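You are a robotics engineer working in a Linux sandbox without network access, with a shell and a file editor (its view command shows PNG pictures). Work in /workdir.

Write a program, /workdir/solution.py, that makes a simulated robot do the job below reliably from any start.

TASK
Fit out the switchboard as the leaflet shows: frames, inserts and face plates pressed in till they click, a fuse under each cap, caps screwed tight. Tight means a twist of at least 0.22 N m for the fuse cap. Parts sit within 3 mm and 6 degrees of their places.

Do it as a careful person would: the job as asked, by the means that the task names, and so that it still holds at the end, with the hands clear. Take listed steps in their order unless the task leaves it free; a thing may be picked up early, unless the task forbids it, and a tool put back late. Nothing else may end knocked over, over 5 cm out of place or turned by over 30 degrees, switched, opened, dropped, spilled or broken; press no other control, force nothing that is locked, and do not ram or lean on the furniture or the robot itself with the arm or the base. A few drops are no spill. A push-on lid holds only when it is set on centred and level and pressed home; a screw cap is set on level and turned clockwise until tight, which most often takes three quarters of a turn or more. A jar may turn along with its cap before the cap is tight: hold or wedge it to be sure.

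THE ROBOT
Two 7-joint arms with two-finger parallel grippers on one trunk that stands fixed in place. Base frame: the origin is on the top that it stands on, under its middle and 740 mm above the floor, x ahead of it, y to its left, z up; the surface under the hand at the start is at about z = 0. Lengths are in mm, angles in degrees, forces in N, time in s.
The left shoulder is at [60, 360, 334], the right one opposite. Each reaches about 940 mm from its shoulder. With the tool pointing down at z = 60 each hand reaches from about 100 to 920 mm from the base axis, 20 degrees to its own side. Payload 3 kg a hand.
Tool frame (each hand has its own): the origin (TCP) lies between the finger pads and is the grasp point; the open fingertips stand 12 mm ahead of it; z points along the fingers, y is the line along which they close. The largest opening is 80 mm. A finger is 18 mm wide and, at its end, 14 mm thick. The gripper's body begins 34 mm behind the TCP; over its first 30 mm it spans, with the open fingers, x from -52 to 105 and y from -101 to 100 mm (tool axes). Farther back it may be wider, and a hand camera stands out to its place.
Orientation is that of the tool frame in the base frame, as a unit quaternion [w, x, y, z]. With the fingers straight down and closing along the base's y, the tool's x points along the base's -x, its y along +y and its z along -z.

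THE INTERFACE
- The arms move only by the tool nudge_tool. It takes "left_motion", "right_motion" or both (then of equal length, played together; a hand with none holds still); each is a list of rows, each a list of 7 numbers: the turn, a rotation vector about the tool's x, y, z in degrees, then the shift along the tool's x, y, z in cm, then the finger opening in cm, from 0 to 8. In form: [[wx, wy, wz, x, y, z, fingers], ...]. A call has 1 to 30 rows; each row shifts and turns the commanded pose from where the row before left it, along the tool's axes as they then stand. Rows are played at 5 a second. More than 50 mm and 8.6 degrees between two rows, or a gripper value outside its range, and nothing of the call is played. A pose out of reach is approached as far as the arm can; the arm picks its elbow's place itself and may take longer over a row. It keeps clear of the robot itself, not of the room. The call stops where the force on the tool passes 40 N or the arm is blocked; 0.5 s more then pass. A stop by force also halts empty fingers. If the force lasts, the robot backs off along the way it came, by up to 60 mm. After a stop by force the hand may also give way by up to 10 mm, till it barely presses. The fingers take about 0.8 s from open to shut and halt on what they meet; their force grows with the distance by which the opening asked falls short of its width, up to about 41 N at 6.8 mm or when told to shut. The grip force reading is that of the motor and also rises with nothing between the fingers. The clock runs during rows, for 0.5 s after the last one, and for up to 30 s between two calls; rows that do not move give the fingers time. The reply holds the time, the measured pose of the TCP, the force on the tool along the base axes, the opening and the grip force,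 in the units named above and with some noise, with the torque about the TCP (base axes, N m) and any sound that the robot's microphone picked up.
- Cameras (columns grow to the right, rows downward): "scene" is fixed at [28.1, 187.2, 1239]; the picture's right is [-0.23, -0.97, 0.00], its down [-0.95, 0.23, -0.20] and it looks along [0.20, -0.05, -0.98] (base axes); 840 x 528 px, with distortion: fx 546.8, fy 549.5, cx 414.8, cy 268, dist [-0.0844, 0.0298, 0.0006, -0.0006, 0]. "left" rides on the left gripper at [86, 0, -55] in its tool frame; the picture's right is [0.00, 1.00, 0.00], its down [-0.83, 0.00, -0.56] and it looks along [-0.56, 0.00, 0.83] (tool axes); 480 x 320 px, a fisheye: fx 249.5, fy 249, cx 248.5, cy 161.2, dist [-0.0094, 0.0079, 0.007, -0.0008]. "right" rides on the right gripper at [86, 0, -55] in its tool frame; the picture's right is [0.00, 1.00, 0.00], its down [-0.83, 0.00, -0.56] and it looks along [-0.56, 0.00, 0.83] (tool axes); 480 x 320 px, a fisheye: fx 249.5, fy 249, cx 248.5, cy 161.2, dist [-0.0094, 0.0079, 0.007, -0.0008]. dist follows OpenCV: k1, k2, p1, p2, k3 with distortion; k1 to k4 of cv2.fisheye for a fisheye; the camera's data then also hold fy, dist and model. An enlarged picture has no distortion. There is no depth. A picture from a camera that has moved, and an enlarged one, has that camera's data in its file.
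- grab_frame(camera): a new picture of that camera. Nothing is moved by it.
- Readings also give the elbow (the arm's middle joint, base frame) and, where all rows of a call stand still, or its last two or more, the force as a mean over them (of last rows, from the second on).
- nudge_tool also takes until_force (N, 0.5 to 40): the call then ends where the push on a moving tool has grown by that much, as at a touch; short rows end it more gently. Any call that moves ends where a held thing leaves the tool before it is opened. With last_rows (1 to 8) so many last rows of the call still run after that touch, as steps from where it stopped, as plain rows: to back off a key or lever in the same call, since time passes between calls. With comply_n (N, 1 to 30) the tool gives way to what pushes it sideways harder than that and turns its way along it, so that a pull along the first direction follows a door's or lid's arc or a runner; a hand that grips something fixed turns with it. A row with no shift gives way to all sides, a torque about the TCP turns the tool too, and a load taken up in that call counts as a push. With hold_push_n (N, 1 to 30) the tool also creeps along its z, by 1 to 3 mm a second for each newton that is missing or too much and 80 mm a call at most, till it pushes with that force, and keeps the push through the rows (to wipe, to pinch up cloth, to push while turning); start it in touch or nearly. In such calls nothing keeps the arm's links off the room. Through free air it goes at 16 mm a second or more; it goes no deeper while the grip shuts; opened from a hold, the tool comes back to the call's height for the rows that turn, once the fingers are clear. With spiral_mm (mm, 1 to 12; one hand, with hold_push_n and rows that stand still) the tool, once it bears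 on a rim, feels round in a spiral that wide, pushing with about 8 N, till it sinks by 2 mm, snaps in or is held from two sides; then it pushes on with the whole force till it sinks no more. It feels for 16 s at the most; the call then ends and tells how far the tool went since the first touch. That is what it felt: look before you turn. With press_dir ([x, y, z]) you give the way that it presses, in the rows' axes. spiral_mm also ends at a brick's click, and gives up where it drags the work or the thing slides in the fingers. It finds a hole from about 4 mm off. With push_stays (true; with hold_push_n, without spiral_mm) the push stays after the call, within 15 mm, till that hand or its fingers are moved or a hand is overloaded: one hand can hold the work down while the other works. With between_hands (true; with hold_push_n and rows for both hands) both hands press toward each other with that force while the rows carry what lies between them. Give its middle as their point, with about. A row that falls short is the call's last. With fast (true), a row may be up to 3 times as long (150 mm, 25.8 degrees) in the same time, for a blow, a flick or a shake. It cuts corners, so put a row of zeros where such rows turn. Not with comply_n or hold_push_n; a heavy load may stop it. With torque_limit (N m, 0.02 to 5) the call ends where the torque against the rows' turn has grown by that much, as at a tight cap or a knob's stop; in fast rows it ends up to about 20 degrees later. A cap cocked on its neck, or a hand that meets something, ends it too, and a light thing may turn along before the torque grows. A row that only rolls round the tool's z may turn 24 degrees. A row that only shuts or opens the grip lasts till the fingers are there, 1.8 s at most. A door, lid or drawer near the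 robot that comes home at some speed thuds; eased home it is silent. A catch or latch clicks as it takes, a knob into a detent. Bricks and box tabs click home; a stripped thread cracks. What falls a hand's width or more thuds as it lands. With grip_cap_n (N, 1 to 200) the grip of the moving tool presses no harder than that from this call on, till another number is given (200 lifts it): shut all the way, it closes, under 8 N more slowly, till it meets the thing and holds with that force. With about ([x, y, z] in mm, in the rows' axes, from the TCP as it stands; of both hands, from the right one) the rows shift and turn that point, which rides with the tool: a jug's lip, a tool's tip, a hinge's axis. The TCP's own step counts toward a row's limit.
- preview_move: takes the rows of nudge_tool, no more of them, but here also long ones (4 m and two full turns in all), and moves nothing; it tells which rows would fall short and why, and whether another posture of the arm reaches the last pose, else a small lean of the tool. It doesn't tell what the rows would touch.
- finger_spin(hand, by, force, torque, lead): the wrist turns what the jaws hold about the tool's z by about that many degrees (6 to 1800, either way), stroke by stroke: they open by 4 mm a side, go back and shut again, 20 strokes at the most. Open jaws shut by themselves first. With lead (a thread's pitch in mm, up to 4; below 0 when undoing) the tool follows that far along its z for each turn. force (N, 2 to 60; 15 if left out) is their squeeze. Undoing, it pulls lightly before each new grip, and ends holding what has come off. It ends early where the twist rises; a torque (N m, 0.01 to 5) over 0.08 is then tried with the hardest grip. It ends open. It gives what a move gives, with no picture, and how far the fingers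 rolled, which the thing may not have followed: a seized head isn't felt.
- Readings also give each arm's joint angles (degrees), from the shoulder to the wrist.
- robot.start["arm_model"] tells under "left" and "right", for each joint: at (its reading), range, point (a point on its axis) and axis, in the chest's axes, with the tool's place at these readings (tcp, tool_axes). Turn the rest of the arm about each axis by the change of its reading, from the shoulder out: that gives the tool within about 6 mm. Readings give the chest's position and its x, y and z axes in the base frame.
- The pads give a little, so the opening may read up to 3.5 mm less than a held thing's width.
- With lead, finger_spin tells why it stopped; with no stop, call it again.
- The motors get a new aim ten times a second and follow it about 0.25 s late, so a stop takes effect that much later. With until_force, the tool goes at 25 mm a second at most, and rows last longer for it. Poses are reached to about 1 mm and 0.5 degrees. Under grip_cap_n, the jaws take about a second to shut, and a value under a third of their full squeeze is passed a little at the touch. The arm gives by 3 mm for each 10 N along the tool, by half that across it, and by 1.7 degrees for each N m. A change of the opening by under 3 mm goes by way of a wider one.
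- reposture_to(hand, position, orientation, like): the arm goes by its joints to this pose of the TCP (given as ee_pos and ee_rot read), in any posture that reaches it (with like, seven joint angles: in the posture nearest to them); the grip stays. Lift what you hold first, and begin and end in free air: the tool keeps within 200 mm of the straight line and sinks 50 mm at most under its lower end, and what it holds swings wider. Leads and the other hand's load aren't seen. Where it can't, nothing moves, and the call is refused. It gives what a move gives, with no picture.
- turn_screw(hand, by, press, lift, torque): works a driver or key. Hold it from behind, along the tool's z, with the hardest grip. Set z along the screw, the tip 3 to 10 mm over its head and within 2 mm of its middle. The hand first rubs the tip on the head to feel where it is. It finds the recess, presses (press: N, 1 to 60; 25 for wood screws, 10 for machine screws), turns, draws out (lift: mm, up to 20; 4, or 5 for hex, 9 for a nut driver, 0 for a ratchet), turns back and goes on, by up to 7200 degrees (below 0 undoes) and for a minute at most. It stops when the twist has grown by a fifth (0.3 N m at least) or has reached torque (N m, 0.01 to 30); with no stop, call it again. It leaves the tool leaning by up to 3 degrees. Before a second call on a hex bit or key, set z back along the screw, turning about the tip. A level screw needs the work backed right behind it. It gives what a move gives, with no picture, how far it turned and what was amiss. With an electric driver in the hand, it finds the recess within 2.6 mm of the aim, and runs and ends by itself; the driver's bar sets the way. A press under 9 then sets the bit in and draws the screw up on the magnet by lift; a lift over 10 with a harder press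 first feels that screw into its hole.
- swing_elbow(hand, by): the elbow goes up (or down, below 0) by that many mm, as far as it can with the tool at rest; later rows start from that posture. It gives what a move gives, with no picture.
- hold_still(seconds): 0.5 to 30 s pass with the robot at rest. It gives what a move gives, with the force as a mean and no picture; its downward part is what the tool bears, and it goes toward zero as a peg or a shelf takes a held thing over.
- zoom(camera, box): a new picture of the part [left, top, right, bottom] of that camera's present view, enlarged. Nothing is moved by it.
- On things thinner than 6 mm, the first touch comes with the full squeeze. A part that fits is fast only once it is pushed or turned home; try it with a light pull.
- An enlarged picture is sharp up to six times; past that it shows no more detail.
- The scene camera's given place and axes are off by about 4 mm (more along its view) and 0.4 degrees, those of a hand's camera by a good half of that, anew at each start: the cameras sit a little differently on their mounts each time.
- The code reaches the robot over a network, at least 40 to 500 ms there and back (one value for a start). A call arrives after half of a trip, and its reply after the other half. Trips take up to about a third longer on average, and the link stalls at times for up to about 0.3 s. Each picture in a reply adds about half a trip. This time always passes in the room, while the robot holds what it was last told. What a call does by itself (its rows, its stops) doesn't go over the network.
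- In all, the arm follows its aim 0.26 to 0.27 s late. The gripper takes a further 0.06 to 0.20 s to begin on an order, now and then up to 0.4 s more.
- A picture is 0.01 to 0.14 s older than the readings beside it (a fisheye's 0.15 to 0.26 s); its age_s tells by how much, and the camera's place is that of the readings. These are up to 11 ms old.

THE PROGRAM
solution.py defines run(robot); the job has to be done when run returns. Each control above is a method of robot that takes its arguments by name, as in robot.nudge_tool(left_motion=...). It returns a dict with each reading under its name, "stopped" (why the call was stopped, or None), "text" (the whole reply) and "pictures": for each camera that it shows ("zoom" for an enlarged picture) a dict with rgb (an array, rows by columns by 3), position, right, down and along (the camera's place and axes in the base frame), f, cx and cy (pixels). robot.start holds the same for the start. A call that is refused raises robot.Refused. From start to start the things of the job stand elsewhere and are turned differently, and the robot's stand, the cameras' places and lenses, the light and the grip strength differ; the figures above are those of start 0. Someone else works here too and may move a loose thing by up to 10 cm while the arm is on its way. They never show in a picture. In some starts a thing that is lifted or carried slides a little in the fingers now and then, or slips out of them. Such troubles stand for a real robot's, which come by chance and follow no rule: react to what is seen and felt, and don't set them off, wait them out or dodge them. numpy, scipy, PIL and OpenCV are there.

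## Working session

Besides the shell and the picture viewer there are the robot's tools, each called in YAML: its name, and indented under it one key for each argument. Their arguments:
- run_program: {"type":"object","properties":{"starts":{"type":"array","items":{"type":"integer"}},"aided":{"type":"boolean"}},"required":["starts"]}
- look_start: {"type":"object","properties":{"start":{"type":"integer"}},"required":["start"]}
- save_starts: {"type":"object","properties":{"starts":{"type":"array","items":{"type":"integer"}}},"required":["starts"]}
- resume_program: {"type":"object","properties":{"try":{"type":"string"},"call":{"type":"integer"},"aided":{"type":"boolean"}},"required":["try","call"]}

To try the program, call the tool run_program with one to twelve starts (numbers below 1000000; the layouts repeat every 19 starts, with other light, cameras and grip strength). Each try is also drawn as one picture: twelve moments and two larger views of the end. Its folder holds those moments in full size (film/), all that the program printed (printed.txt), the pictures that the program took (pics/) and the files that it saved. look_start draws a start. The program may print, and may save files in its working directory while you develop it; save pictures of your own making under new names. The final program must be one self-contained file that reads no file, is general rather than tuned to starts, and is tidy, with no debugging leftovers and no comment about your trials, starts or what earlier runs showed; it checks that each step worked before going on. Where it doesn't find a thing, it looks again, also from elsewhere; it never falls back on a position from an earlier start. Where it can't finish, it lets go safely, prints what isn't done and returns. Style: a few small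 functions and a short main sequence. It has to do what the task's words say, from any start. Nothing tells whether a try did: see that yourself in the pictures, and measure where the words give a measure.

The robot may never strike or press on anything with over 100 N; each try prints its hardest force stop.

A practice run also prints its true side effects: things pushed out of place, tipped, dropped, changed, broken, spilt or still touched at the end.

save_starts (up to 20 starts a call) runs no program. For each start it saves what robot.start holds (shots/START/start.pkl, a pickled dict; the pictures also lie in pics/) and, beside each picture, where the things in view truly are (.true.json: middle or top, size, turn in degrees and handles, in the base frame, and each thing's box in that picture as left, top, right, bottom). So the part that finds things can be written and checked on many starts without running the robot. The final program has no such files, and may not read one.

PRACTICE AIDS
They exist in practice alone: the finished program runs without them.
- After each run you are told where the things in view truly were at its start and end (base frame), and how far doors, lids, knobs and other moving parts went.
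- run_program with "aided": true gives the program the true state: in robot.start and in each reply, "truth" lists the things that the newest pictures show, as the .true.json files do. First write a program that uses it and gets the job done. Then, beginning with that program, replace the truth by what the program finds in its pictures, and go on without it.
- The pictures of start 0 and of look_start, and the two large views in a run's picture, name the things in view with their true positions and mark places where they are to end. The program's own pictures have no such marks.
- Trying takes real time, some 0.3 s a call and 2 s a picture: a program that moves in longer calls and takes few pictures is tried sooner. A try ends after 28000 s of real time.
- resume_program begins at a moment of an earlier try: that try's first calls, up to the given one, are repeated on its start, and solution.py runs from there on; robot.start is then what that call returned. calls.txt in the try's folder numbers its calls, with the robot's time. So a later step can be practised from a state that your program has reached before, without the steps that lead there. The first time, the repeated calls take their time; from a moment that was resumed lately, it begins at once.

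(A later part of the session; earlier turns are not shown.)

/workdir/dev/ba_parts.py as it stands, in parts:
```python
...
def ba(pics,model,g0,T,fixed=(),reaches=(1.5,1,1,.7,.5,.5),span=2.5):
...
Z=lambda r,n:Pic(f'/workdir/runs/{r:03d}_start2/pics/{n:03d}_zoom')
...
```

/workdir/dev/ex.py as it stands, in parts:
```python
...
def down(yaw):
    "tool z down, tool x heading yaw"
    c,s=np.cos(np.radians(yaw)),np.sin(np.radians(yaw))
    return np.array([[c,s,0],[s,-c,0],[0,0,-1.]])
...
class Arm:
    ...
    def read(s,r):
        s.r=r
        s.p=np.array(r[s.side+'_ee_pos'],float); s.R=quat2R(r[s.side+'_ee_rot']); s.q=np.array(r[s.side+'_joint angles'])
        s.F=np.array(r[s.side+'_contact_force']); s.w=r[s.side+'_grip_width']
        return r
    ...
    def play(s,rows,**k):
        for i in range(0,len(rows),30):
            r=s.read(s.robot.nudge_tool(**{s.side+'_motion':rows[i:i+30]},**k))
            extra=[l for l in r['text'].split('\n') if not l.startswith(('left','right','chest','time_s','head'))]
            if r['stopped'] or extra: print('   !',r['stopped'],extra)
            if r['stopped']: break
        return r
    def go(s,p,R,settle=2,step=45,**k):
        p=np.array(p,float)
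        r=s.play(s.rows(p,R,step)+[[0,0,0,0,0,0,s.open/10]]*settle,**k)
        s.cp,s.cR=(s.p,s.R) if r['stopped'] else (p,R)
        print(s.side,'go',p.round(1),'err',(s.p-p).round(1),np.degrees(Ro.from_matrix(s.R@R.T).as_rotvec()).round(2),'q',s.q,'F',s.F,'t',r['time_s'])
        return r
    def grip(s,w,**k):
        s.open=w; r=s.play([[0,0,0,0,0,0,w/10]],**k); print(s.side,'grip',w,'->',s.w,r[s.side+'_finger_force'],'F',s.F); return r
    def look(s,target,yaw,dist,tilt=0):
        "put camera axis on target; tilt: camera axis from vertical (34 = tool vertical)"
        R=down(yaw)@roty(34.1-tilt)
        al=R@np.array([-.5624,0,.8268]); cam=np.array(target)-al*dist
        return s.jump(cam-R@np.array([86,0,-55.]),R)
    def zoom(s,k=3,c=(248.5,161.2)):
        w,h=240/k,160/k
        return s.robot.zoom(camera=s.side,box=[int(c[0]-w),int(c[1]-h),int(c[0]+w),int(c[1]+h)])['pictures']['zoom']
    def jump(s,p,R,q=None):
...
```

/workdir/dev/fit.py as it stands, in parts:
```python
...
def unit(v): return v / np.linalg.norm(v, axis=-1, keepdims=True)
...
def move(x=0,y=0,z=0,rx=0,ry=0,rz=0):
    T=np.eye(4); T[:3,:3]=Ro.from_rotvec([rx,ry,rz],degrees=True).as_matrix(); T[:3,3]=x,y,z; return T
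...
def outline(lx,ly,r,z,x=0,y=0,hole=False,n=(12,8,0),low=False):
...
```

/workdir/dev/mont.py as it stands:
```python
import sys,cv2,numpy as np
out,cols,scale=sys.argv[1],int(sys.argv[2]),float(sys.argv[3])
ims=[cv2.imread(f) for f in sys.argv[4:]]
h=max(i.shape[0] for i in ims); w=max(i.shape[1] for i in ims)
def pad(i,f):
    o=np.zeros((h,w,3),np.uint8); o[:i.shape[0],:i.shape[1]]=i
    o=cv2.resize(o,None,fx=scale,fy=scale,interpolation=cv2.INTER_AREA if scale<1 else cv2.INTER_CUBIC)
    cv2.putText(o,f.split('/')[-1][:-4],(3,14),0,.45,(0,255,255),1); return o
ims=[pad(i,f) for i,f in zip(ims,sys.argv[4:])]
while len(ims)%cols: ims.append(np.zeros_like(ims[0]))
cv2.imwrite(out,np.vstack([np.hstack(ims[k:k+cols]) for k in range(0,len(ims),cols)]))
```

View /workdir/pics/a.png

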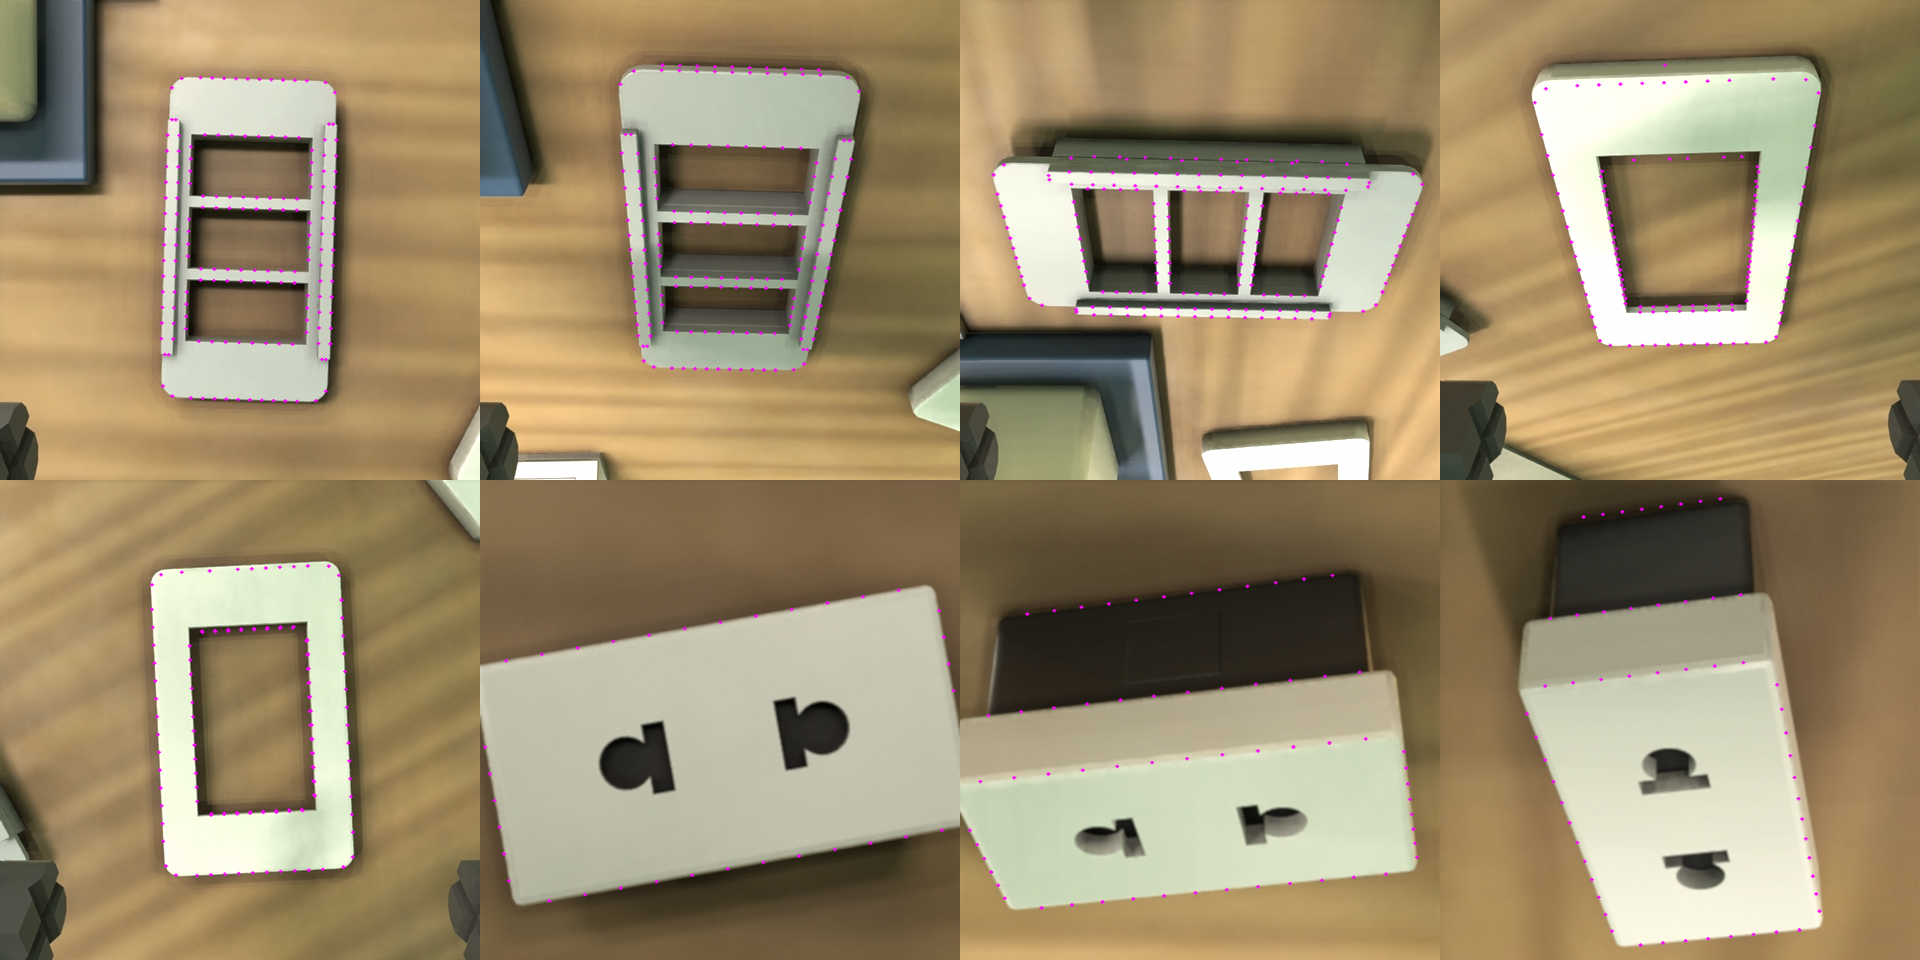

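```bash
cd /workdir/dev; python3 - <<'E'
from ba_parts import *
def plate(g):
    return np.vstack([outline(g['L'],g['W'],7,g['z'],n=(14,10,2)),outline(g['L2'],g['W2'],7,0,n=(14,10,0),low=True),outline(g['wl'],g['ww'],0,g['z'],hole=True),outline(g['wl'],g['ww'],0,g['zw'],hole=True,low=True)])
for wl in (74,75.5):
  b=ba([(Z(4,n),FL@move(0,0,1.5)) for n in (24,27)],plate,dict(L=120,W=74,L2=120,W2=74,z=9,wl=wl,ww=46,zw=0),move(486,463,0,0,0,-28),fixed=('L','z'),reaches=(2,2,1.5,1,1,.7,.5,.5))
E
cd /workdir; cat >> dev/ex.py <<'E'
    def touch(s,depth,force=4,step=2,**k):
        "move along tool z"
        n=int(np.ceil(abs(depth)/step)); r=s.play([[0,0,0,0,0,depth/n/10,s.open/10]]*n,until_force=force,**k)
        if r['stopped']: s.cp,s.cR=s.p,s.R
        else: s.cp=s.cp+s.cR[:,2]*depth
        print(s.side,'touch',s.p,'F',s.F,'w',s.w,'t',r['time_s']); return r
    def still(s,t=.5):
        r=s.read(s.robot.hold_still(seconds=t)); print(s.side,'still',s.p,r[s.side+'_mean force'],r[s.side+'_wrist_torque'],'w',s.w); return r
    def up(s,d):
        return s.go(s.cp+[0,0,d],s.cR,settle=0)
    def zoomat(s,P,half):
        "zoom on base-frame point, half angle in fisheye px"
        d=(np.array(P)-s.p)@s.R-[86,0,-55]; C=np.array([[0,1,0],[-.8268,0,-.5624],[-.5624,0,.8268]]); d=C@d
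        th=np.arctan2(np.hypot(d[0],d[1]),d[2]); u,v=np.array([248.5,161.2])+249.5*th*unit(d[:2])
        return s.robot.zoom(camera=s.side,box=[int(max(0,u-half)),int(max(0,v-half)),int(min(480,u+half)),int(min(320,v+half))])['pictures']['zoom']
E
cat > solution.py <<'E'
import sys; sys.path.insert(0,'/workdir/dev')
from ex import *
def run(robot):
    L,R=Arm(robot,'left'),Arm(robot,'right')
    R.jump([400,-300,300],down(180))
    L.jump([420,420,120],down(180)); L.grip(0)
    L.go([380,420,25],down(180)); L.touch(20,3); L.still(); L.touch(1,10,.5); L.still(); L.up(20); L.still()
    L.go([380,420,120],down(180)); L.go([389,142.6,120],down(180)); L.go([389,142.6,75],down(180)); L.touch(20,3); L.still(); L.up(20); L.still()
    L.go([389,142.6,120],down(180)); L.grip(70)
    L.go([437,334,120],down(178)); L.go([437,334,20.5],down(178)); L.zoomat([437,334,10],110)
    L.grip(0); L.still(); L.go([437,334,120],down(178)); L.still(); L.zoomat(L.p-[0,0,10],110)
    L.go([340.4,142.6,120],down(179.8)); L.go([340.4,142.6,85],down(179.8),settle=4); L.zoomat(L.p-[0,0,20],110)
    L.touch(25,4); L.still(); L.zoomat(L.p-[0,0,10],110)
    for i in range(5):
        L.touch(2,8,1); L.still()
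    L.zoomat(L.p-[0,0,10],110)
    L.grip(70); L.up(60); L.zoomat([340.4,142.6,55],110)
E
```

```text
{'L': 120.0, 'W': 74.04, 'L2': 119.47, 'W2': 74.0, 'z': 9.0, 'wl': 73.22, 'ww': 45.93, 'zw': 1.65} 0.03648074093670306
[-0.64  0.2   0.49 -0.51 -0.01  0.4 ]
{'L': 120.0, 'W': 74.04, 'L2': 119.47, 'W2': 74.0, 'z': 9.0, 'wl': 73.22, 'ww': 45.94, 'zw': 1.65} 0.03763736760266241
[-0.64  0.18  0.49 -0.51 -0.    0.4 ]
```

run_program:
  starts: [2]

```text
start 2: the program ran to its end; ended at 57 s after 47 calls; force stops 1, the hardest at 40 N; side effects: none; picture: runs/007_start2/film.png
truly, at the start (base frame, mm): cartridge fuse middle [399.0, -197.0, 18.0], turned -97.0 degrees; cartridge fuse middle [292.0, -184.0, 18.0], turned 59.0 degrees; socket insert middle [341.0, -291.0, 13.0], turned 100.0 degrees; socket insert middle [188.0, -189.0, 13.0], turned 86.0 degrees; socket insert middle [445.0, -290.0, 13.0], turned 45.0 degrees; face plate middle [481.0, 151.0, 5.0], turned 10.0 degrees; grey mounting frame middle [437.0, 334.0, 7.0], turned -92.0 degrees; switch insert middle [423.0, -431.0, 13.0], turned 175.0 degrees; pilot lamp middle [210.0, 46.0, 13.0], turned 33.0 degrees; switch insert middle [481.0, -384.0, 13.0], turned -172.0 degrees; face plate middle [486.0, 463.0, 5.0], turned -118.0 degrees; green mounting frame middle [131.0, 70.0, 7.0], turned -173.0 degrees; blank insert middle [501.0, 15.0, 13.0], turned -135.0 degrees; bell push middle [212.0, -21.0, 13.0], turned 107.0 degrees; blank insert middle [124.0, -167.0, 13.0], turned 98.0 degrees; face plate middle [410.0, 606.0, 5.0], turned -81.0 degrees
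truly, at the end (base frame, mm): cartridge fuse middle [399.0, -197.0, 18.0], turned -97.0 degrees; cartridge fuse middle [292.0, -184.0, 18.0], turned 59.0 degrees; socket insert middle [341.0, -291.0, 13.0], turned 100.0 degrees; socket insert middle [188.0, -189.0, 13.0], turned 86.0 degrees; socket insert middle [445.0, -290.0, 13.0], turned 45.0 degrees; face plate middle [506.0, 200.0, 5.0], turned 18.0 degrees; grey mounting frame middle [342.0, 143.0, 58.0], turned -90.0 degrees; switch insert middle [423.0, -431.0, 13.0], turned 175.0 degrees; pilot lamp middle [210.0, 46.0, 13.0], turned 33.0 degrees; switch insert middle [481.0, -384.0, 13.0], turned -172.0 degrees; face plate middle [486.0, 463.0, 5.0], turned -118.0 degrees; green mounting frame middle [131.0, 70.0, 7.0], turned -173.0 degrees; blank insert middle [501.0, 15.0, 13.0], turned -135.0 degrees; bell push middle [212.0, -21.0, 13.0], turned 107.0 degrees; blank insert middle [124.0, -167.0, 13.0], turned 98.0 degrees; face plate middle [410.0, 606.0, 5.0], turned -81.0 degrees
 row 10 (left hand): the force on the tool changed by as much as was asked; the commanded pose now lies on the row's line, as far along as the tool got"]
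left touch [338.9 142.7  70.3] F [0.5 0.3 0.9] w 55.3 t 42.0
left still [338.9 142.7  70.3] [0.08, -0.11, 0.42] [0.02, 0.01, 0.03] w 55.3
   ! stopped in row 2 (left hand): the force on the tool changed by as much as was asked; the commanded pose now lies on the row's line, as far along as the tool got ['stops so far: 1, the hardest at 40 N', "stopped in row 2 (left hand): the force on the tool changed by as much as was asked; the commanded pose now lies on the row's line, as far along as the tool got"]
left touch [339.6 143.7  70.2] F [-0.4 -0.6  0. ] w 55.3 t 44.5
left still [339.6 143.6  70.2] [-0.02, 0.04, 0.43] [0.03, 0.0, 0.0] w 55.3
   ! None ['stops so far: 1, the hardest at 40 N']
left touch [339.5 142.7  70.1] F [-3.8  0.5  4.9] w 55.3 t 46.6
left still [339.5 142.6  70.1] [-4.05, 1.24, 4.37] [0.04, -0.09, 0.06] w 55.3
   ! stopped in row 2 (left hand): the force on the tool changed by as much as was asked; the commanded pose now lies on the row's line, as far along as the tool got ['stops so far: 1, the hardest at 40 N', "stopped in row 2 (left hand): the force on the tool changed by as much as was asked; the commanded pose now lies on the row's line, as far along as the tool got"]
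left touch [339.4 142.7  70.2] F [-0.4  0.   0.9] w 55.3 t 48.8
left still [339.5 142.8  70.2] [-2.73, -0.29, 1.41] [0.01, -0.07, 0.0] w 55.3
   ! None ['stops so far: 1, the hardest at 40 N']
left touch [339.5 142.5  70.1] F [-5.1  2.4  4.6] w 55.3 t 50.8
left still [339.5 142.4  70.1] [-4.29, 2.45, 4.7] [0.03, -0.03, 0.08] w 55.3
   ! stopped in row 2 (left hand): the force on the tool changed by as much as was asked; the commanded pose now lies on the row's line, as far along as the tool got ['stops so far: 1, the hardest at 40 N', "stopped in row 2 (left hand): the force on the tool changed by as much as was asked; the commanded pose now lies on the row's line, as far along as the tool got"]
left touch [339.4 142.5  70.1] F [-1.6  1.   3.7] w 55.3 t 53.2
left still [339.4 142.5  70.1] [-0.34, 0.48, 0.92] [0.0, -0.01, -0.01] w 55.3
   ! None ['stops so far: 1, the hardest at 40 N']
left grip 70 -> 70.5 0.0 F [ 0.7 -0.5  0.5]
   ! None ['stops so far: 1, the hardest at 40 N']
left go [339.4 142.5 130.1] err [-0.5 -3.2 -0.7] [-0.11  0.    0.  ] q [ 14.   -7.9  26.5 164.1   9.6  23.3  31.4] F [ 0.8 -0.1 -0.4] t 56.4
```

```bash
cd /workdir; head -32 runs/007_start2/printed.txt | cut -c1-260;  python3 dev/mont.py pics/a.png 3 .9 runs/007_start2/pics/*zoom.png
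```

```text
right jump [ 400. -300.  300.] err [-0.3 -0.7 -0.4] [0.   0.   0.23] q [  8.4 -34.7   1.5 156.8   1.   57.9   8.9] dq [ 0.  0. -0.  0. -0. -0. -0.] t 1.5 
left jump [420. 420. 120.] err [ 0.   0.4 -0.1] [-0.   -0.11  0.  ] q [ -0.2  -4.   -9.7 162.7  -1.7  21.2  -8.4] dq [ 6. -0. -6.  0. -1. -0.  1.] t 3.4 
left grip 0 -> 0.0 18.6 F [ 0.4  0.3 -0.1]
left go [380. 420.  25.] err [ 0.3 -0.5  0.6] [-0.   -0.11  0.  ] q [ -9.5  15.    0.4 165.9   5.3  -1.  -14.5] F [ 0.3 -0.3  0.3] t 6.4
   ! stopped in row 8 (left hand): the force on the tool passed its limit at 40 N (the readings are from after the stop); the commanded pose is now the measured one ['stops so far: 1, the hardest at 40 N', 'stopped in row 8 (left hand): the force on the tool p
left touch [381.4 419.7  12.5] F [-0.5  0.4  0.7] w 0.0 t 8.6
left still [381.2 419.7  12.3] [0.11, -0.03, -0.2] [0.01, 0.02, 0.0] w 0.0
   ! None ['stops so far: 1, the hardest at 40 N']
left touch [381.2 419.7  12.3] F [-0.3  0.4 -0.3] w 0.0 t 10.7
left still [381.3 419.7  12.3] [-0.04, -0.12, 0.25] [0.03, 0.03, 0.01] w 0.0
   ! None ['stops so far: 1, the hardest at 40 N']
left go [381.4 419.7  31.5] err [ 0.4 -1.6  0.2] [ 0.   -0.11  0.  ] q [-8.800e+00  1.350e+01  0.000e+00  1.662e+02  5.300e+00  1.000e-01
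 -1.410e+01] F [-0.6  0.4  0.3] t 12.5
left still [381.6 418.2  31.3] [-0.38, -0.16, -0.07] [-0.02, -0.01, 0.01] w 0.0
   ! None ['stops so far: 1, the hardest at 40 N']
left go [380. 420. 120.] err [-0.2 -1.3  2.1] [-0.   -0.11  0.  ] q [ -4.8 -10.3  -6.6 169.7  -3.4  20.4  -8.1] F [ 0.  -1.  -0.6] t 15.0
   ! None ['stops so far: 1, the hardest at 40 N']
left go [389.  142.6 120. ] err [1.5 0.3 1.3] [-0.   -0.11  0.  ] q [ 14.8   0.   18.5 157.2  -0.2  22.7  33.4] F [-0.7 -0.1 -0.3] t 17.4
   ! None ['stops so far: 1, the hardest at 40 N']
left go [389.  142.6  75. ] err [1.4 0.7 0.1] [-0.   -0.11  0.  ] q [ 15.5   9.4  15.5 156.4 -10.3  14.7  40.7] F [ 0.  -0.6  0. ] t 18.6
   ! stopped in row 8 (left hand): the force on the tool changed by as much as was asked; the commanded pose now lies on the row's line, as far along as the tool got ['stops so far: 1, the hardest at 40 N', "stopped in row 8 (left hand): the force on the tool 
left touch [389.9 142.3  64.4] F [-0.4  0.   0.4] w 0.0 t 20.8
left still [389.8 142.3  64.4] [-0.02, -0.03, 0.38] [0.03, 0.0, 0.04] w 0.0
   ! None ['stops so far: 1, the hardest at 40 N']
left go [389.9 142.3  84.4] err [ 0.1  0.7 -0.7] [0. 0. 0.] q [ 14.7   7.6  16.8 156.7  -8.2  16.   39.2] F [ 0.7 -1.  -0.1] t 22.6
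left still [390.1 142.9  83.7] [-0.05, 0.27, -0.2] [0.02, 0.02, 0.01] w 0.0
   ! None ['stops so far: 1, the hardest at 40 N']
left go [389.  142.6 120. ] err [-1.   0.2 -2. ] [-0.23  0.34  0.  ] q [ 13.7   0.4  19.7 157.5   0.4  22.3  33. ] F [-0.1  0.  -0.3] t 24.9
   ! None ['stops so far: 1, the hardest at 40 N']
left grip 70 -> 70.2 0.0 F [ 0.1  0.3 -0.3]
   ! None ['stops so far: 1, the hardest at 40 N']
left go [437. 334. 120.] err [ 1.4  1.8 -2.7] [0.   0.11 0.05] q [ -0.3  -1.4   4.  160.    0.3  21.5   1.6] F [-0.7  0.1  0.3] t 28.3
```

View /workdir/pics/a.png

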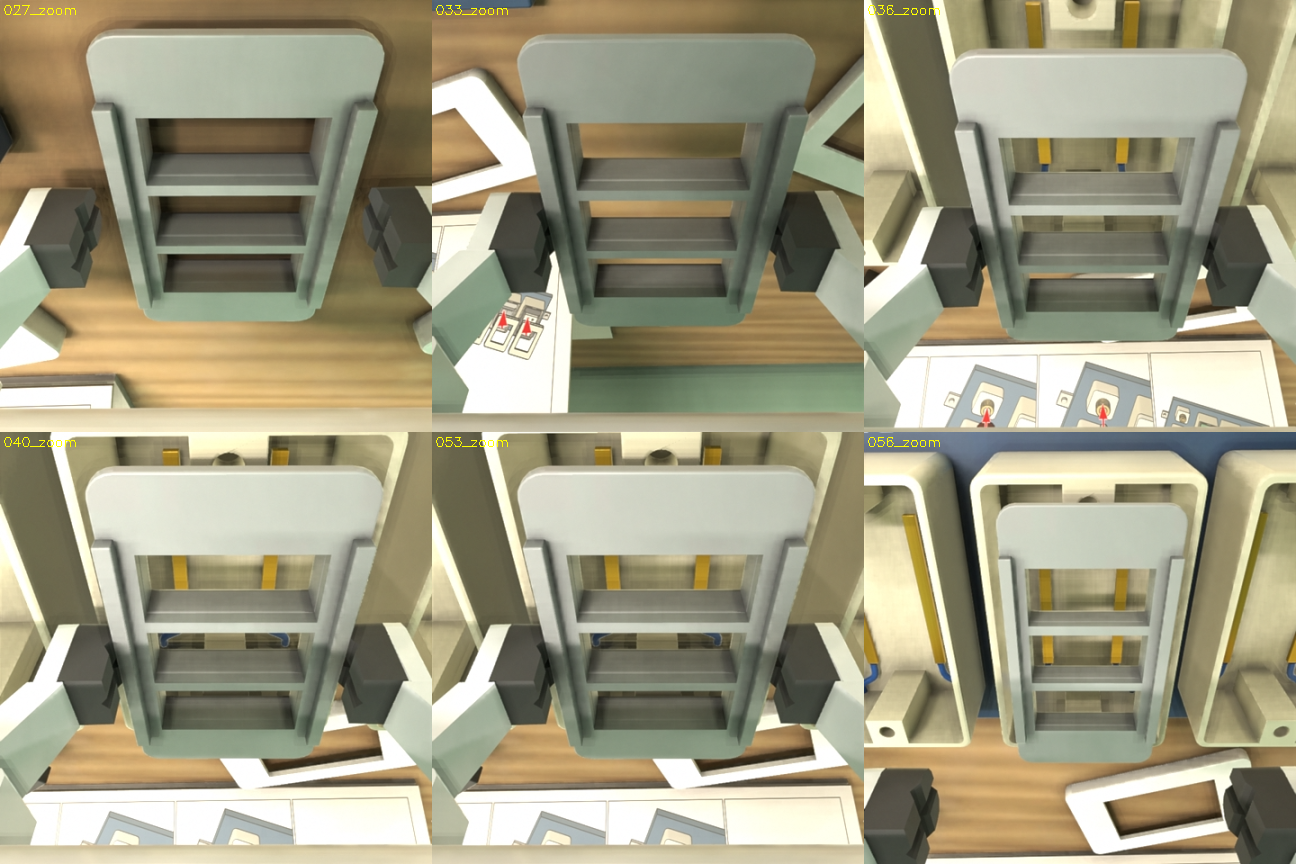

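```bash
cd /workdir; sed -i "s/if not l.startswith(('left','right','chest','time_s','head'))\]/if not l.startswith(('left','right','chest','time_s','head','stops so','stopped'))]/; s/print('   !',r\['stopped'\],extra)/print('   !',(r['stopped'] or '')[:90],extra)/" dev/ex.py; sed -i '1a np.set_printoptions(precision=2,suppress=True,linewidth=170)' dev/ex.py
cat > solution.py <<'E'
import sys; sys.path.insert(0,'/workdir/dev')
from ex import *
def nud(A,d,n=1,settle=0,**k):
    p0=A.p; d=np.array(d,float); r=A.play([[0,0,0,*(A.cR.T@d/10/n),A.open/10]]*n+[[0,0,0,0,0,0,A.open/10]]*settle,**k); A.cp=A.cp+d
    print('  nudge',d,n,settle,'moved',A.p-p0,'off cmd',A.p-A.cp,'t',r['time_s'])
def run(robot):
    L,R=Arm(robot,'left'),Arm(robot,'right')
    R.jump([340,-100,200],down(180))
    nud(R,[0,0,-30]); nud(R,[0,0,0]); nud(R,[0,0,-30],10); nud(R,[0,0,-5],5); nud(R,[0,0,-5],5)
    for d in ([.5,0,0],[.5,0,0],[.5,0,0],[-.5,0,0],[-.5,0,0],[-.5,0,0],[0,1,0],[0,-1,0],[0,-.3,0],[0,.3,0]): nud(R,d)
    nud(R,[0,0,-5],5);nud(R,[0,0,5],5);nud(R,[0,0,30],1,4);nud(R,[0,0,-30],1,4)
    nud(R,[0,0,-10],10,until_force=5);nud(R,[0,0,10],10,until_force=5)
    for p in ([340,-100,140],[341,-100,140],[341,-100.5,140],[341,-100.5,120]):
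        R.jump(p,down(180),R.q)
    nud(R,[0,0,0]);nud(R,[0,0,-4],4);nud(R,[0,0,-4],4);nud(R,[0,0,-4],4)
    R.jump([341,-100.5,140],down(180),R.q);nud(R,[0,0,-4],4);nud(R,[0,0,-4],4);nud(R,[0,0,-4],4)
    R.go([450,-300,120],down(180),settle=0); R.go([450,-300,25],down(180),settle=0); R.grip(0); R.go([450,-220,25],down(180),settle=0)
    R.go([500,-230,16],down(180),settle=0)
    R.touch(8,3,.5); R.still(); R.up(3); R.touch(8,3,1); R.still(); R.up(3)
    R.play([[0]*7]*10,hold_push_n=15); print(R.r['text']); R.still()
E
```

```text
(no output)
```

run_program:
  starts: [14]

```text
start 14: the program ran to its end; ended at 59 s after 47 calls; force stops 1, the hardest at 40 N; side effects: none; picture: runs/008_start14/film.png
truly, at the start (base frame, mm): cartridge fuse middle [227.0, -163.0, 18.0], turned -107.0 degrees; cartridge fuse middle [162.0, 30.0, 18.0], turned 147.0 degrees; black mounting frame middle [426.0, 518.0, 7.0], turned 98.0 degrees; socket insert middle [463.0, 76.0, 13.0], turned 180.0 degrees; socket insert middle [519.0, -277.0, 13.0], turned 128.0 degrees; socket insert middle [266.0, -247.0, 13.0], turned -170.0 degrees; face plate middle [518.0, 420.0, 5.0], turned -95.0 degrees; grey mounting frame middle [123.0, 517.0, 7.0], turned -31.0 degrees; switch insert middle [329.0, -217.0, 13.0], turned -48.0 degrees; pilot lamp middle [214.0, -55.0, 13.0], turned -89.0 degrees; switch insert middle [382.0, -225.0, 13.0], turned 91.0 degrees; face plate middle [666.0, 513.0, 5.0], turned 79.0 degrees; green mounting frame middle [123.0, 680.0, 7.0], turned -97.0 degrees; blank insert middle [400.0, -137.0, 13.0], turned -107.0 degrees; bell push middle [185.0, 97.0, 13.0], turned -149.0 degrees; blank insert middle [543.0,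 -182.0, 13.0], turned -23.0 degrees
truly, at the end (base frame, mm): cartridge fuse middle [227.0, -163.0, 18.0], turned -107.0 degrees; cartridge fuse middle [162.0, 30.0, 18.0], turned 147.0 degrees; black mounting frame middle [426.0, 518.0, 7.0], turned 98.0 degrees; socket insert middle [463.0, 76.0, 13.0], turned 180.0 degrees; socket insert middle [519.0, -277.0, 13.0], turned 128.0 degrees; socket insert middle [266.0, -247.0, 13.0], turned -170.0 degrees; face plate middle [518.0, 420.0, 5.0], turned -95.0 degrees; grey mounting frame middle [123.0, 517.0, 7.0], turned -31.0 degrees; switch insert middle [329.0, -217.0, 13.0], turned -48.0 degrees; pilot lamp middle [214.0, -55.0, 13.0], turned -89.0 degrees; switch insert middle [382.0, -225.0, 13.0], turned 91.0 degrees; face plate middle [666.0, 513.0, 5.0], turned 79.0 degrees; green mounting frame middle [123.0, 680.0, 7.0], turned -97.0 degrees; blank insert middle [400.0, -137.0, 13.0], turned -107.0 degrees; bell push middle [185.0, 97.0, 13.0], turned -149.0 degrees; blank insert middle [543.0, -182.0, 13.0], turned -23.0 degrees
6.8 156.8   0.3  22.8   7.9] F [ 0.6  0.4 -0.8] t 43.8
right go [ 450. -300.   25.] err [ 1.6 -1.1  1. ] [0.   0.11 0.11] q [ 14.2  19.3  -3.4 154.    9.8   6.9   1.2] F [ 0.4 -0.5 -0.3] t 45.0
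right grip 0 -> 0.0 23.8 F [-0.6 -1.  -0.3]
right go [ 450. -220.   25.] err [ 0.5 -0.9  0.4] [-0.23  0.    0.  ] q [ 26.3  20.9  -4.5 150.7   9.7   8.7  12.6] F [ 0.2 -0.4 -0.3] t 47.5
right go [ 500. -230.   16.] err [ 1.9 -1.1  0.2] [0.   0.23 0.11] q [ 22.3  26.1  -4.3 141.9   9.1  12.4   9.4] F [ 0.5 -1.4  0.1] t 48.5
   ! stopped in row 11 (right hand): the force on the tool changed by as much as was asked; the []
right touch [ 500.5 -229.9   12.3] F [-0.1 -0.1  0.6] w 0.0 t 51.2
right still [ 500.5 -229.9   12.3] [0.03, -0.02, 0.15] [0.02, 0.01, -0.01] w 0.0
right go [ 500.5 -229.9   15.3] err [ 0.1 -0.2  0.2] [0. 0. 0.] q [ 22.4  26.1  -4.3 142.2   9.2  11.9   9.5] F [-0.2  0.1 -0.8] t 53.0
   ! stopped in row 6 (right hand): the force on the tool changed by as much as was asked; the  []
right touch [ 499.7 -229.9   12.2] F [ 0.3  0.2 -0.3] w 0.0 t 54.8
right still [ 499.8 -229.9   12.2] [-0.27, -0.09, -0.1] [-0.02, -0.01, -0.02] w 0.0
right go [ 499.7 -229.9   15.2] err [0.2 0.  0.2] [0. 0. 0.] q [ 22.5  26.1  -4.3 142.3   9.2  11.8   9.6] F [-0.6 -0.1 -0.2] t 56.6
   ! stopped in row 2 (right hand): the force on the tool passed its limit at 40 N (the reading []
time_s: 57.6
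left_ee_pos: [419.5, 524.3, 351.2]
left_ee_rot: [0.0, 0.0, 1.0, 0.0]
left_contact_force: [-0.8, 0.2, 0.9]
left_mean force: [-0.1, 0.69, 0.05]
left_wrist_torque: [-0.01, 0.04, -0.01]
left_grip_width: 80.1
left_finger_force: 0.1
left_joint angles: [-28.7, -27.8, 3.7, 143.7, 1.9, 64.1, -26.2]
left_elbow: [-1.6, 318.6, 654.4]
right_ee_pos: [499.3, -229.8, 12.9]
right_ee_rot: [-0.002, -0.001, 1.0, 0.001]
right_contact_force: [0.8, 0.4, 0.3]
right_mean force: [-1.53, -0.47, 4.89]
right_wrist_torque: [0.01, 0.05, -0.01]
right_grip_width: 0.0
right_finger_force: 0.1
right_joint angles: [22.1, 26.5, -3.9, 142.1, 9.4, 11.7, 9.3]
right_elbow: [258.4, -283.9, 580.5]
right joints allow a turn about the tool's z of: [150.0, -270.0]
chest position: [-0.1, 0.1, 333.9]
chest axes: [[1.0, 0.0, 0.0], [0.0, 1.0, 0.0], [0.0, 0.0, 1.0]]
stops so far: 1, the hardest at 40 N
stopped in row 2 (right hand): the force on the tool passed its limit at 40 N (the readings are from after the stop); the commanded pose is now the measured one
right still [ 499.3 -230.1   12.3] [-0.6, 0.55, 0.75] [0.04, 0.0, 0.01] w 0.0
```

```bash
cd /workdir; head -34 runs/008_start14/printed.txt | cut -c1-130
```

```text
right jump [ 340. -100.  200.] err [-0.1 -0.2 -0.3] [ 0.11 -0.11  0.  ] q [ 34.3 -15.9   9.2 158.1   4.1  37.6  39.8] dq [-0. -0. 
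  nudge [  0.   0. -30.] 1 0 moved [  0.7   0.2 -29. ] off cmd [0.6 0.  0.7] t 2.8
  nudge [0. 0. 0.] 1 0 moved [-0.1  0.1 -0.4] off cmd [0.5 0.1 0.3] t 3.6
  nudge [  0.   0. -30.] 10 0 moved [ -0.1   0.2 -30.7] off cmd [ 0.4  0.3 -0.4] t 6.2
  nudge [ 0.  0. -5.] 5 0 moved [-1.   0.6 -4.5] off cmd [-0.6  0.9  0.1] t 7.8
  nudge [ 0.  0. -5.] 5 0 moved [ 0.3 -0.7 -5.1] off cmd [-0.3  0.2  0. ] t 9.3
  nudge [0.5 0.  0. ] 1 0 moved [ 0.8  0.4 -0.1] off cmd [ 0.   0.6 -0.1] t 10.1
  nudge [0.5 0.  0. ] 1 0 moved [-0.5 -0.1  0.1] off cmd [-1.   0.5  0. ] t 10.9
  nudge [0.5 0.  0. ] 1 0 moved [ 1.  -0.3  0. ] off cmd [-0.5  0.2  0. ] t 11.6
  nudge [-0.5  0.   0. ] 1 0 moved [0. 0. 0.] off cmd [0.  0.2 0. ] t 12.4
  nudge [-0.5  0.   0. ] 1 0 moved [-1.2 -0.6  0. ] off cmd [-0.7 -0.4  0. ] t 13.2
  nudge [-0.5  0.   0. ] 1 0 moved [0.1 0.  0. ] off cmd [-0.1 -0.4  0. ] t 13.9
  nudge [0. 1. 0.] 1 0 moved [0.  1.9 0. ] off cmd [-0.1  0.5  0. ] t 14.7
  nudge [ 0. -1.  0.] 1 0 moved [-0.3 -1.4 -0.2] off cmd [-0.4  0.1 -0.2] t 15.5
  nudge [ 0.  -0.3  0. ] 1 0 moved [-0.1 -0.9  0. ] off cmd [-0.5 -0.5 -0.2] t 16.3
  nudge [0.  0.3 0. ] 1 0 moved [0.2 1.1 0.3] off cmd [-0.3  0.3  0.1] t 17.0
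  nudge [ 0.  0. -5.] 5 0 moved [-0.3  0.5 -5.3] off cmd [-0.6  0.8 -0.2] t 18.6
  nudge [0. 0. 5.] 5 0 moved [ 0.6 -1.3  5. ] off cmd [ 0.  -0.5 -0.2] t 20.2
  nudge [ 0.  0. 30.] 1 4 moved [ 0.6  0.  30.4] off cmd [ 0.6 -0.5  0.2] t 21.8
  nudge [  0.   0. -30.] 1 4 moved [ -0.1  -0.6 -30.2] off cmd [ 0.5 -1.1  0. ] t 23.4
  nudge [  0.   0. -10.] 10 0 moved [ -0.7   1.1 -10. ] off cmd [-0.2  0.   0. ] t 26.0
  nudge [ 0.  0. 10.] 10 0 moved [ 0.3 -0.3 10.2] off cmd [ 0.1 -0.3  0.2] t 28.6
right jump [ 340. -100.  140.] err [-0.1 -0.2 -0.1] [0.   0.   0.11] q [ 32.6  -5.5  10.8 159.6   2.4  25.9  41.1] dq [ 0. -2.  0.
right jump [ 341. -100.  140.] err [-0.1 -0.6 -0.1] [0.   0.   0.11] q [ 32.5  -5.4  10.7 159.4   2.3  25.9  41. ] dq [-0.  0. -0.
right jump [ 341.  -100.5  140. ] err [-0.1 -0.1 -0.1] [0.   0.   0.11] q [ 32.5  -5.4  10.7 159.5   2.3  25.9  41. ] dq [0. 0. 0.
right jump [ 341.  -100.5  120. ] err [0.3 0.1 0. ] [0. 0. 0.] q [ 32.   -1.5  10.8 159.4   0.8  22.1  42.1] dq [-0.  4.  0. -0. -
  nudge [0. 0. 0.] 1 0 moved [-0.1  0.  -0.1] off cmd [ 0.2  0.1 -0.1] t 32.7
  nudge [ 0.  0. -4.] 4 0 moved [ 0.3 -0.1 -4.6] off cmd [ 0.5  0.  -0.7] t 34.1
  nudge [ 0.  0. -4.] 4 0 moved [-0.3  0.1 -3.2] off cmd [0.2 0.1 0.1] t 35.4
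  nudge [ 0.  0. -4.] 4 0 moved [ 0.4  0.2 -3.8] off cmd [0.6 0.3 0.3] t 36.8
right jump [ 341.  -100.5  140. ] err [ 0.   0.  -0.5] [0.   0.   0.11] q [ 32.2  -5.4  11.  159.5   2.4  25.8  40.9] dq [ 0. -6. 
  nudge [ 0.  0. -4.] 4 0 moved [ 0.1 -0.1 -4.4] off cmd [ 0.1 -0.1 -0.9] t 39.1
  nudge [ 0.  0. -4.] 4 0 moved [ 0.2  0.2 -2.8] off cmd [0.3 0.1 0.3] t 40.5
  nudge [ 0.  0. -4.] 4 0 moved [-0.1 -0.4 -4.7] off cmd [ 0.2 -0.3 -0.4] t 41.9
```

```bash
cd /workdir; sed -n 28,36p runs/007_start2/calls.txt; cat >> dev/ex.py <<'E'
    def spiral(s,mm=3,push=20,n=5,**k):
        r=s.play([[0,0,0,0,0,0,s.open/10]]*n,hold_push_n=push,spiral_mm=mm,**k); s.cp,s.cR=s.p,s.R
        print(s.side,'spiral',s.p,'F',s.F,r.get(s.side+'_mean force'),'w',s.w,'t',r['time_s'],[l for l in r['text'].split('\n') if l.startswith(s.side) and not l.startswith((s.side+'_',s.side+' joints'))]); return r
    def push(s,push=20,n=10,**k):
        r=s.play([[0,0,0,0,0,0,s.open/10]]*n,hold_push_n=push,**k); s.cp,s.cR=s.p,s.R
        print(s.side,'push',s.p,'F',s.F,r.get(s.side+'_mean force'),'w',s.w,'t',r['time_s'],[l for l in r['text'].split('\n') if l.startswith(s.side) and not l.startswith((s.side+'_',s.side+' joints'))]); return r
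E
cat > solution.py <<'E'
import sys; sys.path.insert(0,'/workdir/dev')
from ex import *
def run(robot):
    L,R=Arm(robot,'left'),Arm(robot,'right')
    L.open=0; L.still(); L.cR=down(179.8)
    L.spiral(3,20); L.still(); L.zoomat(L.p-[0,0,10],110)
    L.grip(70); L.up(20); L.grip(0); 
    L.go([340.4+45,142.6,L.cp[2]],down(179.8)); L.go([340.4+45,142.6,73],down(179.8));L.touch(10,3,1); L.push(15); L.push(30); L.up(20)
    L.go([340.4-45,142.6,L.cp[2]],down(179.8)); L.go([340.4-45,142.6,73],down(179.8));L.touch(10,3,1); L.push(15); L.push(30); L.up(20)
    L.grip(80);L.jump([340.4,142.6,130],down(179.8)); L.zoomat([340.4,142.6,55],110)
    L.jump([340.4,142.6,130],down(90)); L.zoomat([340.4,142.6,55],110)
E
```

```text
28 37.8 s nudge_tool
29 39.4 s nudge_tool
30 39.4 s zoom
31 42.0 s nudge_tool
32 43.1 s hold_still
33 43.1 s zoom
34 44.5 s nudge_tool
35 45.6 s hold_still
36 46.6 s nudge_tool
```

resume_program:
  try: "007_start2"
  call: 32

```text
start 2: the program ran to its end; ended at 79 s after 24 calls; force stops 2, the hardest at 40 N; side effects: none; picture: runs/009_start2/film.png
truly, at the start (base frame, mm): cartridge fuse middle [399.0, -197.0, 18.0], turned -97.0 degrees; cartridge fuse middle [292.0, -184.0, 18.0], turned 59.0 degrees; socket insert middle [341.0, -291.0, 13.0], turned 100.0 degrees; socket insert middle [188.0, -189.0, 13.0], turned 86.0 degrees; socket insert middle [445.0, -290.0, 13.0], turned 45.0 degrees; face plate middle [481.0, 151.0, 5.0], turned 10.0 degrees; grey mounting frame middle [437.0, 334.0, 7.0], turned -92.0 degrees; switch insert middle [423.0, -431.0, 13.0], turned 175.0 degrees; pilot lamp middle [210.0, 46.0, 13.0], turned 33.0 degrees; switch insert middle [481.0, -384.0, 13.0], turned -172.0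 degrees; face plate middle [486.0, 463.0, 5.0], turned -118.0 degrees; green mounting frame middle [131.0, 70.0, 7.0], turned -173.0 degrees; blank insert middle [501.0, 15.0, 13.0], turned -135.0 degrees; bell push middle [212.0, -21.0, 13.0], turned 107.0 degrees; blank insert middle [124.0, -167.0, 13.0], turned 98.0 degrees; face plate middle [410.0, 606.0, 5.0], turned -81.0 degrees
truly, at the end (base frame, mm): cartridge fuse middle [399.0, -197.0, 18.0], turned -97.0 degrees; cartridge fuse middle [292.0, -184.0, 18.0], turned 59.0 degrees; black mounting frame middle [152.0, 462.0, 7.0], turned 20.0 degrees; socket insert middle [341.0, -291.0, 13.0], turned 100.0 degrees; socket insert middle [188.0, -189.0, 13.0], turned 86.0 degrees; socket insert middle [445.0, -290.0, 13.0], turned 45.0 degrees; face plate middle [504.0, 201.0, 5.0], turned 14.0 degrees; grey mounting frame middle [340.0, 142.0, 51.0], turned -90.0 degrees; switch insert middle [423.0, -431.0, 13.0], turned 175.0 degrees; pilot lamp middle [210.0, 46.0, 13.0], turned 33.0 degrees; switch insert middle [481.0, -384.0, 13.0], turned -172.0 degrees; face plate middle [486.0, 463.0, 5.0], turned -118.0 degrees; green mounting frame middle [131.0, 70.0, 7.0], turned -173.0 degrees; blank insert middle [501.0, 15.0, 13.0], turned -135.0 degrees; bell push middle [212.0, -21.0, 13.0], turned 107.0 degrees; blank insert middle [124.0, -167.0, 13.0], turned 98.0 degrees
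 it sank and bears again, or is held from two sides; the comm ['the left tool went since the first touch: [-2.3, -0.7, -6.5]']
left spiral [335.8 142.   64.2] F [-0.6 -0.7  2. ] [-1.22, -0.23, 8.47] w 55.6 t 47.6 []
left still [335.8 142.   64.2] [-0.85, -0.12, 0.61] [0.02, 0.01, -0.03] w 55.6
left grip 70 -> 70.5 0.1 F [-0.2  0.3  0.7]
left go [335.8 142.   84.2] err [ 0.7 -1.3  0.7] [-0.11 -0.12  0.  ] q [ 11.8   2.6  25.3 164.2  -4.6  13.4  42.2] F [ 0.1 -0.8  0.2] t 50.6
left grip 0 -> 0.1 16.8 F [ 0.  -0.7 -1.5]
left go [385.4 142.6  84.2] err [ 1.5 -2.3  4. ] [-0.   -0.11  0.2 ] q [ 10.    6.8  21.9 157.   -8.9  16.9  40.2] F [-0.6  0.3  0.3] t 53.8
left go [385.4 142.6  73. ] err [ 0.4 -2.   2.5] [-0.   -0.11  0.2 ] q [ 11.2   9.4  19.9 156.7 -12.8  14.7  43.1] F [-0.6 -0.2 -0.4] t 55.0
   ! stopped in row 8 (left hand): the force on the tool changed by as much as was asked; the c ['heard: snap']
left touch [385.  142.1  67.4] F [ 0.3 -0.1  0. ] w 0.1 t 57.2
left push [385.2 142.   67.3] F [-4.1  2.6 13. ] [-4.11, 2.78, 14.77] w 0.1 t 59.8 []
left push [385.2 141.9  67.2] F [-7.1  5.3 29. ] [-7.62, 5.14, 29.41] w 0.1 t 62.4 []
left go [385.2 141.9  87.2] err [ 1.7 -0.1 -9.5] [0.   0.   0.23] q [ 10.7   9.   20.3 156.7 -12.   15.1  42.4] F [-0.5 -0.5 -0.1] t 63.2
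left go [295.4 142.6  87.2] err [ 3.9 -0.4 -7.1] [-0.   -0.11  0.2 ] q [ 14.4   0.4  27.6 169.2  -1.2  10.4  43.2] F [-0.2 -0.3  0.7] t 64.6
   ! stopped in row 3 (left hand): the force on the tool passed its limit at 40 N (the readings []
left go [295.4 142.6  73. ] err [ 3.  -0.7 -5.5] [ 0.11 -0.    0.09] q [ 14.6   4.1  24.2 168.5 -12.6   8.1  51.2] F [ 0.4 -1.4  0.2] t 65.7
   ! stopped in row 2 (left hand): the force on the tool changed by as much as was asked; the c []
left touch [298.1 141.9  67.5] F [-0.7 -0.7  2.9] w 0.0 t 66.8
left push [298.1 141.7  67.4] F [-7.5  2.  13.6] [-7.0, 2.36, 15.69] w 0.0 t 69.4 []
left push [298.2 141.6  67.3] F [-10.7   4.6  30.7] [-10.61, 4.94, 30.49] w 0.0 t 72.0 []
left go [298.2 141.6  87.3] err [ 0.2  0.7 -6. ] [0.   0.23 0.11] q [ 12.7  -0.2  29.8 169.3   0.2  11.   42.4] F [-0.4  0.2 -1. ] t 72.8
left grip 80 -> 80.0 0.1 F [-0.3 -0.3  0.9]
left jump [340.4 142.6 130. ] err [-0.1 -0.1 -0.2] [0.11 0.11 0.2 ] q [ 29.9  -7.5   8.6 164.4   2.8  23.2  35.9] dq [-2.  0.  2. -0.  1.  0. -0.] t 75.8 
left jump [340.4 142.6 130. ] err [ 0.3 -0.2 -0.2] [0.   0.16 0.16] q [ 33.4  -7.4   4.7 164.3   1.8  23.3 -53.5] dq [ 3.  0. -3. -0. -1.  0.  0.] t 78.8
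```

```bash
cd /workdir; head -3 runs/009_start2/printed.txt | cut -c1-460;  python3 dev/mont.py pics/a.png 3 .9 runs/009_start2/pics/*zoom.png; ls runs/009_start2/pics
```

```text
left still [337.9 142.7  70.9] [0.3, -0.01, 0.16] [-0.02, 0.01, 0.04] w 55.6
   ! stopped in row 5 (left hand): it sank and bears again, or is held from two sides; the comm ['the left tool went since the first touch: [-2.3, -0.7, -6.5]']
left spiral [335.8 142.   64.2] F [-0.6 -0.7  2. ] [-1.22, -0.23, 8.47] w 55.6 t 47.6 []
045_zoom.json
045_zoom.png
067_zoom.json
067_zoom.png
070_zoom.json
070_zoom.png
```

View /workdir/pics/a.png

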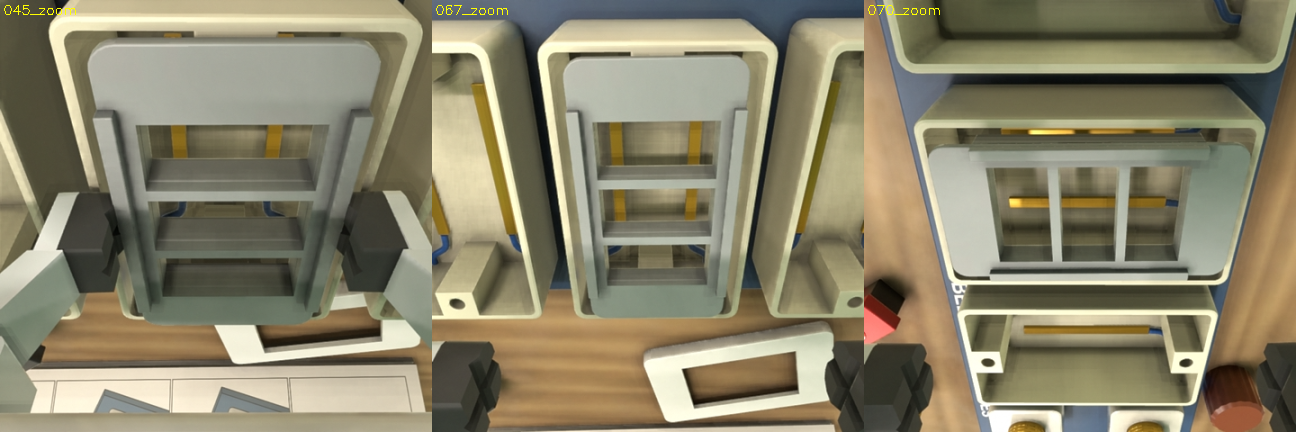

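```bash
cd /workdir; tail -2 runs/009_start2/calls.txt; cat > solution.py <<'E'
import sys; sys.path.insert(0,'/workdir/dev')
from ex import *
def pick(A,x,y,tip,yaw,w,close=0,**k):
    A.jump([x,y,130],down(yaw)); A.grip(w); A.go([x,y,tip+20],down(yaw),settle=0); A.go([x,y,tip+12],down(yaw),step=2); A.grip(close,**k); A.go([x,y,130],down(yaw),settle=0)
def run(robot):
    L,R=Arm(robot,'left'),Arm(robot,'right')
    L.jump([400,450,250],down(180))
    pick(R,341,-291,19.5,190,58); R.jump([340.3,142.3,130],down(179.8)); R.jump([340.3,142.3,92],down(179.8)); R.zoomat(R.p-[0,0,25],90)
    R.touch(26,3,1); R.still(); R.spiral(3,15); R.zoomat(R.p-[0,0,15],90); R.grip(55); R.up(15); R.grip(0); R.jump([340.3,142.3,80],down(179.8)); R.touch(8,3,1); R.push(15); R.up(30)
    R.jump([400,-150,200],down(180))
    pick(L,486,463,3.5,152,80); L.jump([340.3,142.3,130],down(179.8)); L.jump([340.3,142.3,84],down(179.8)); L.zoomat(L.p-[0,0,15],130)
    L.touch(26,3,1); L.still(); L.spiral(3,15); L.zoomat(L.p-[0,0,15],130); L.grip(80); L.up(25); L.grip(0); L.jump([388,142.3,82],down(179.8)); L.touch(14,3,1); L.push(15); L.up(30); L.grip(80)
    L.jump([340.3,142.3,130],down(90)); L.zoomat([340,142,60],90)
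    L.jump([400,450,250],down(180))
    pick(R,399,-197,24,180,30); R.jump([377.7,-35.9,130],down(180)); R.jump([377.7,-35.9,86],down(180)); R.zoomat(R.p-[0,0,25],60)
    R.touch(28,3,1); R.still(); R.spiral(3,8); R.zoomat(R.p-[0,0,15],60); R.grip(25); R.up(50); R.zoomat([377.7,-35.9,50],50)
    R.look([450,-35,20],180,170,34); R.zoom(3)
E
```

```text
55 78.8 s reposture_to
56 78.9 s zoom
```

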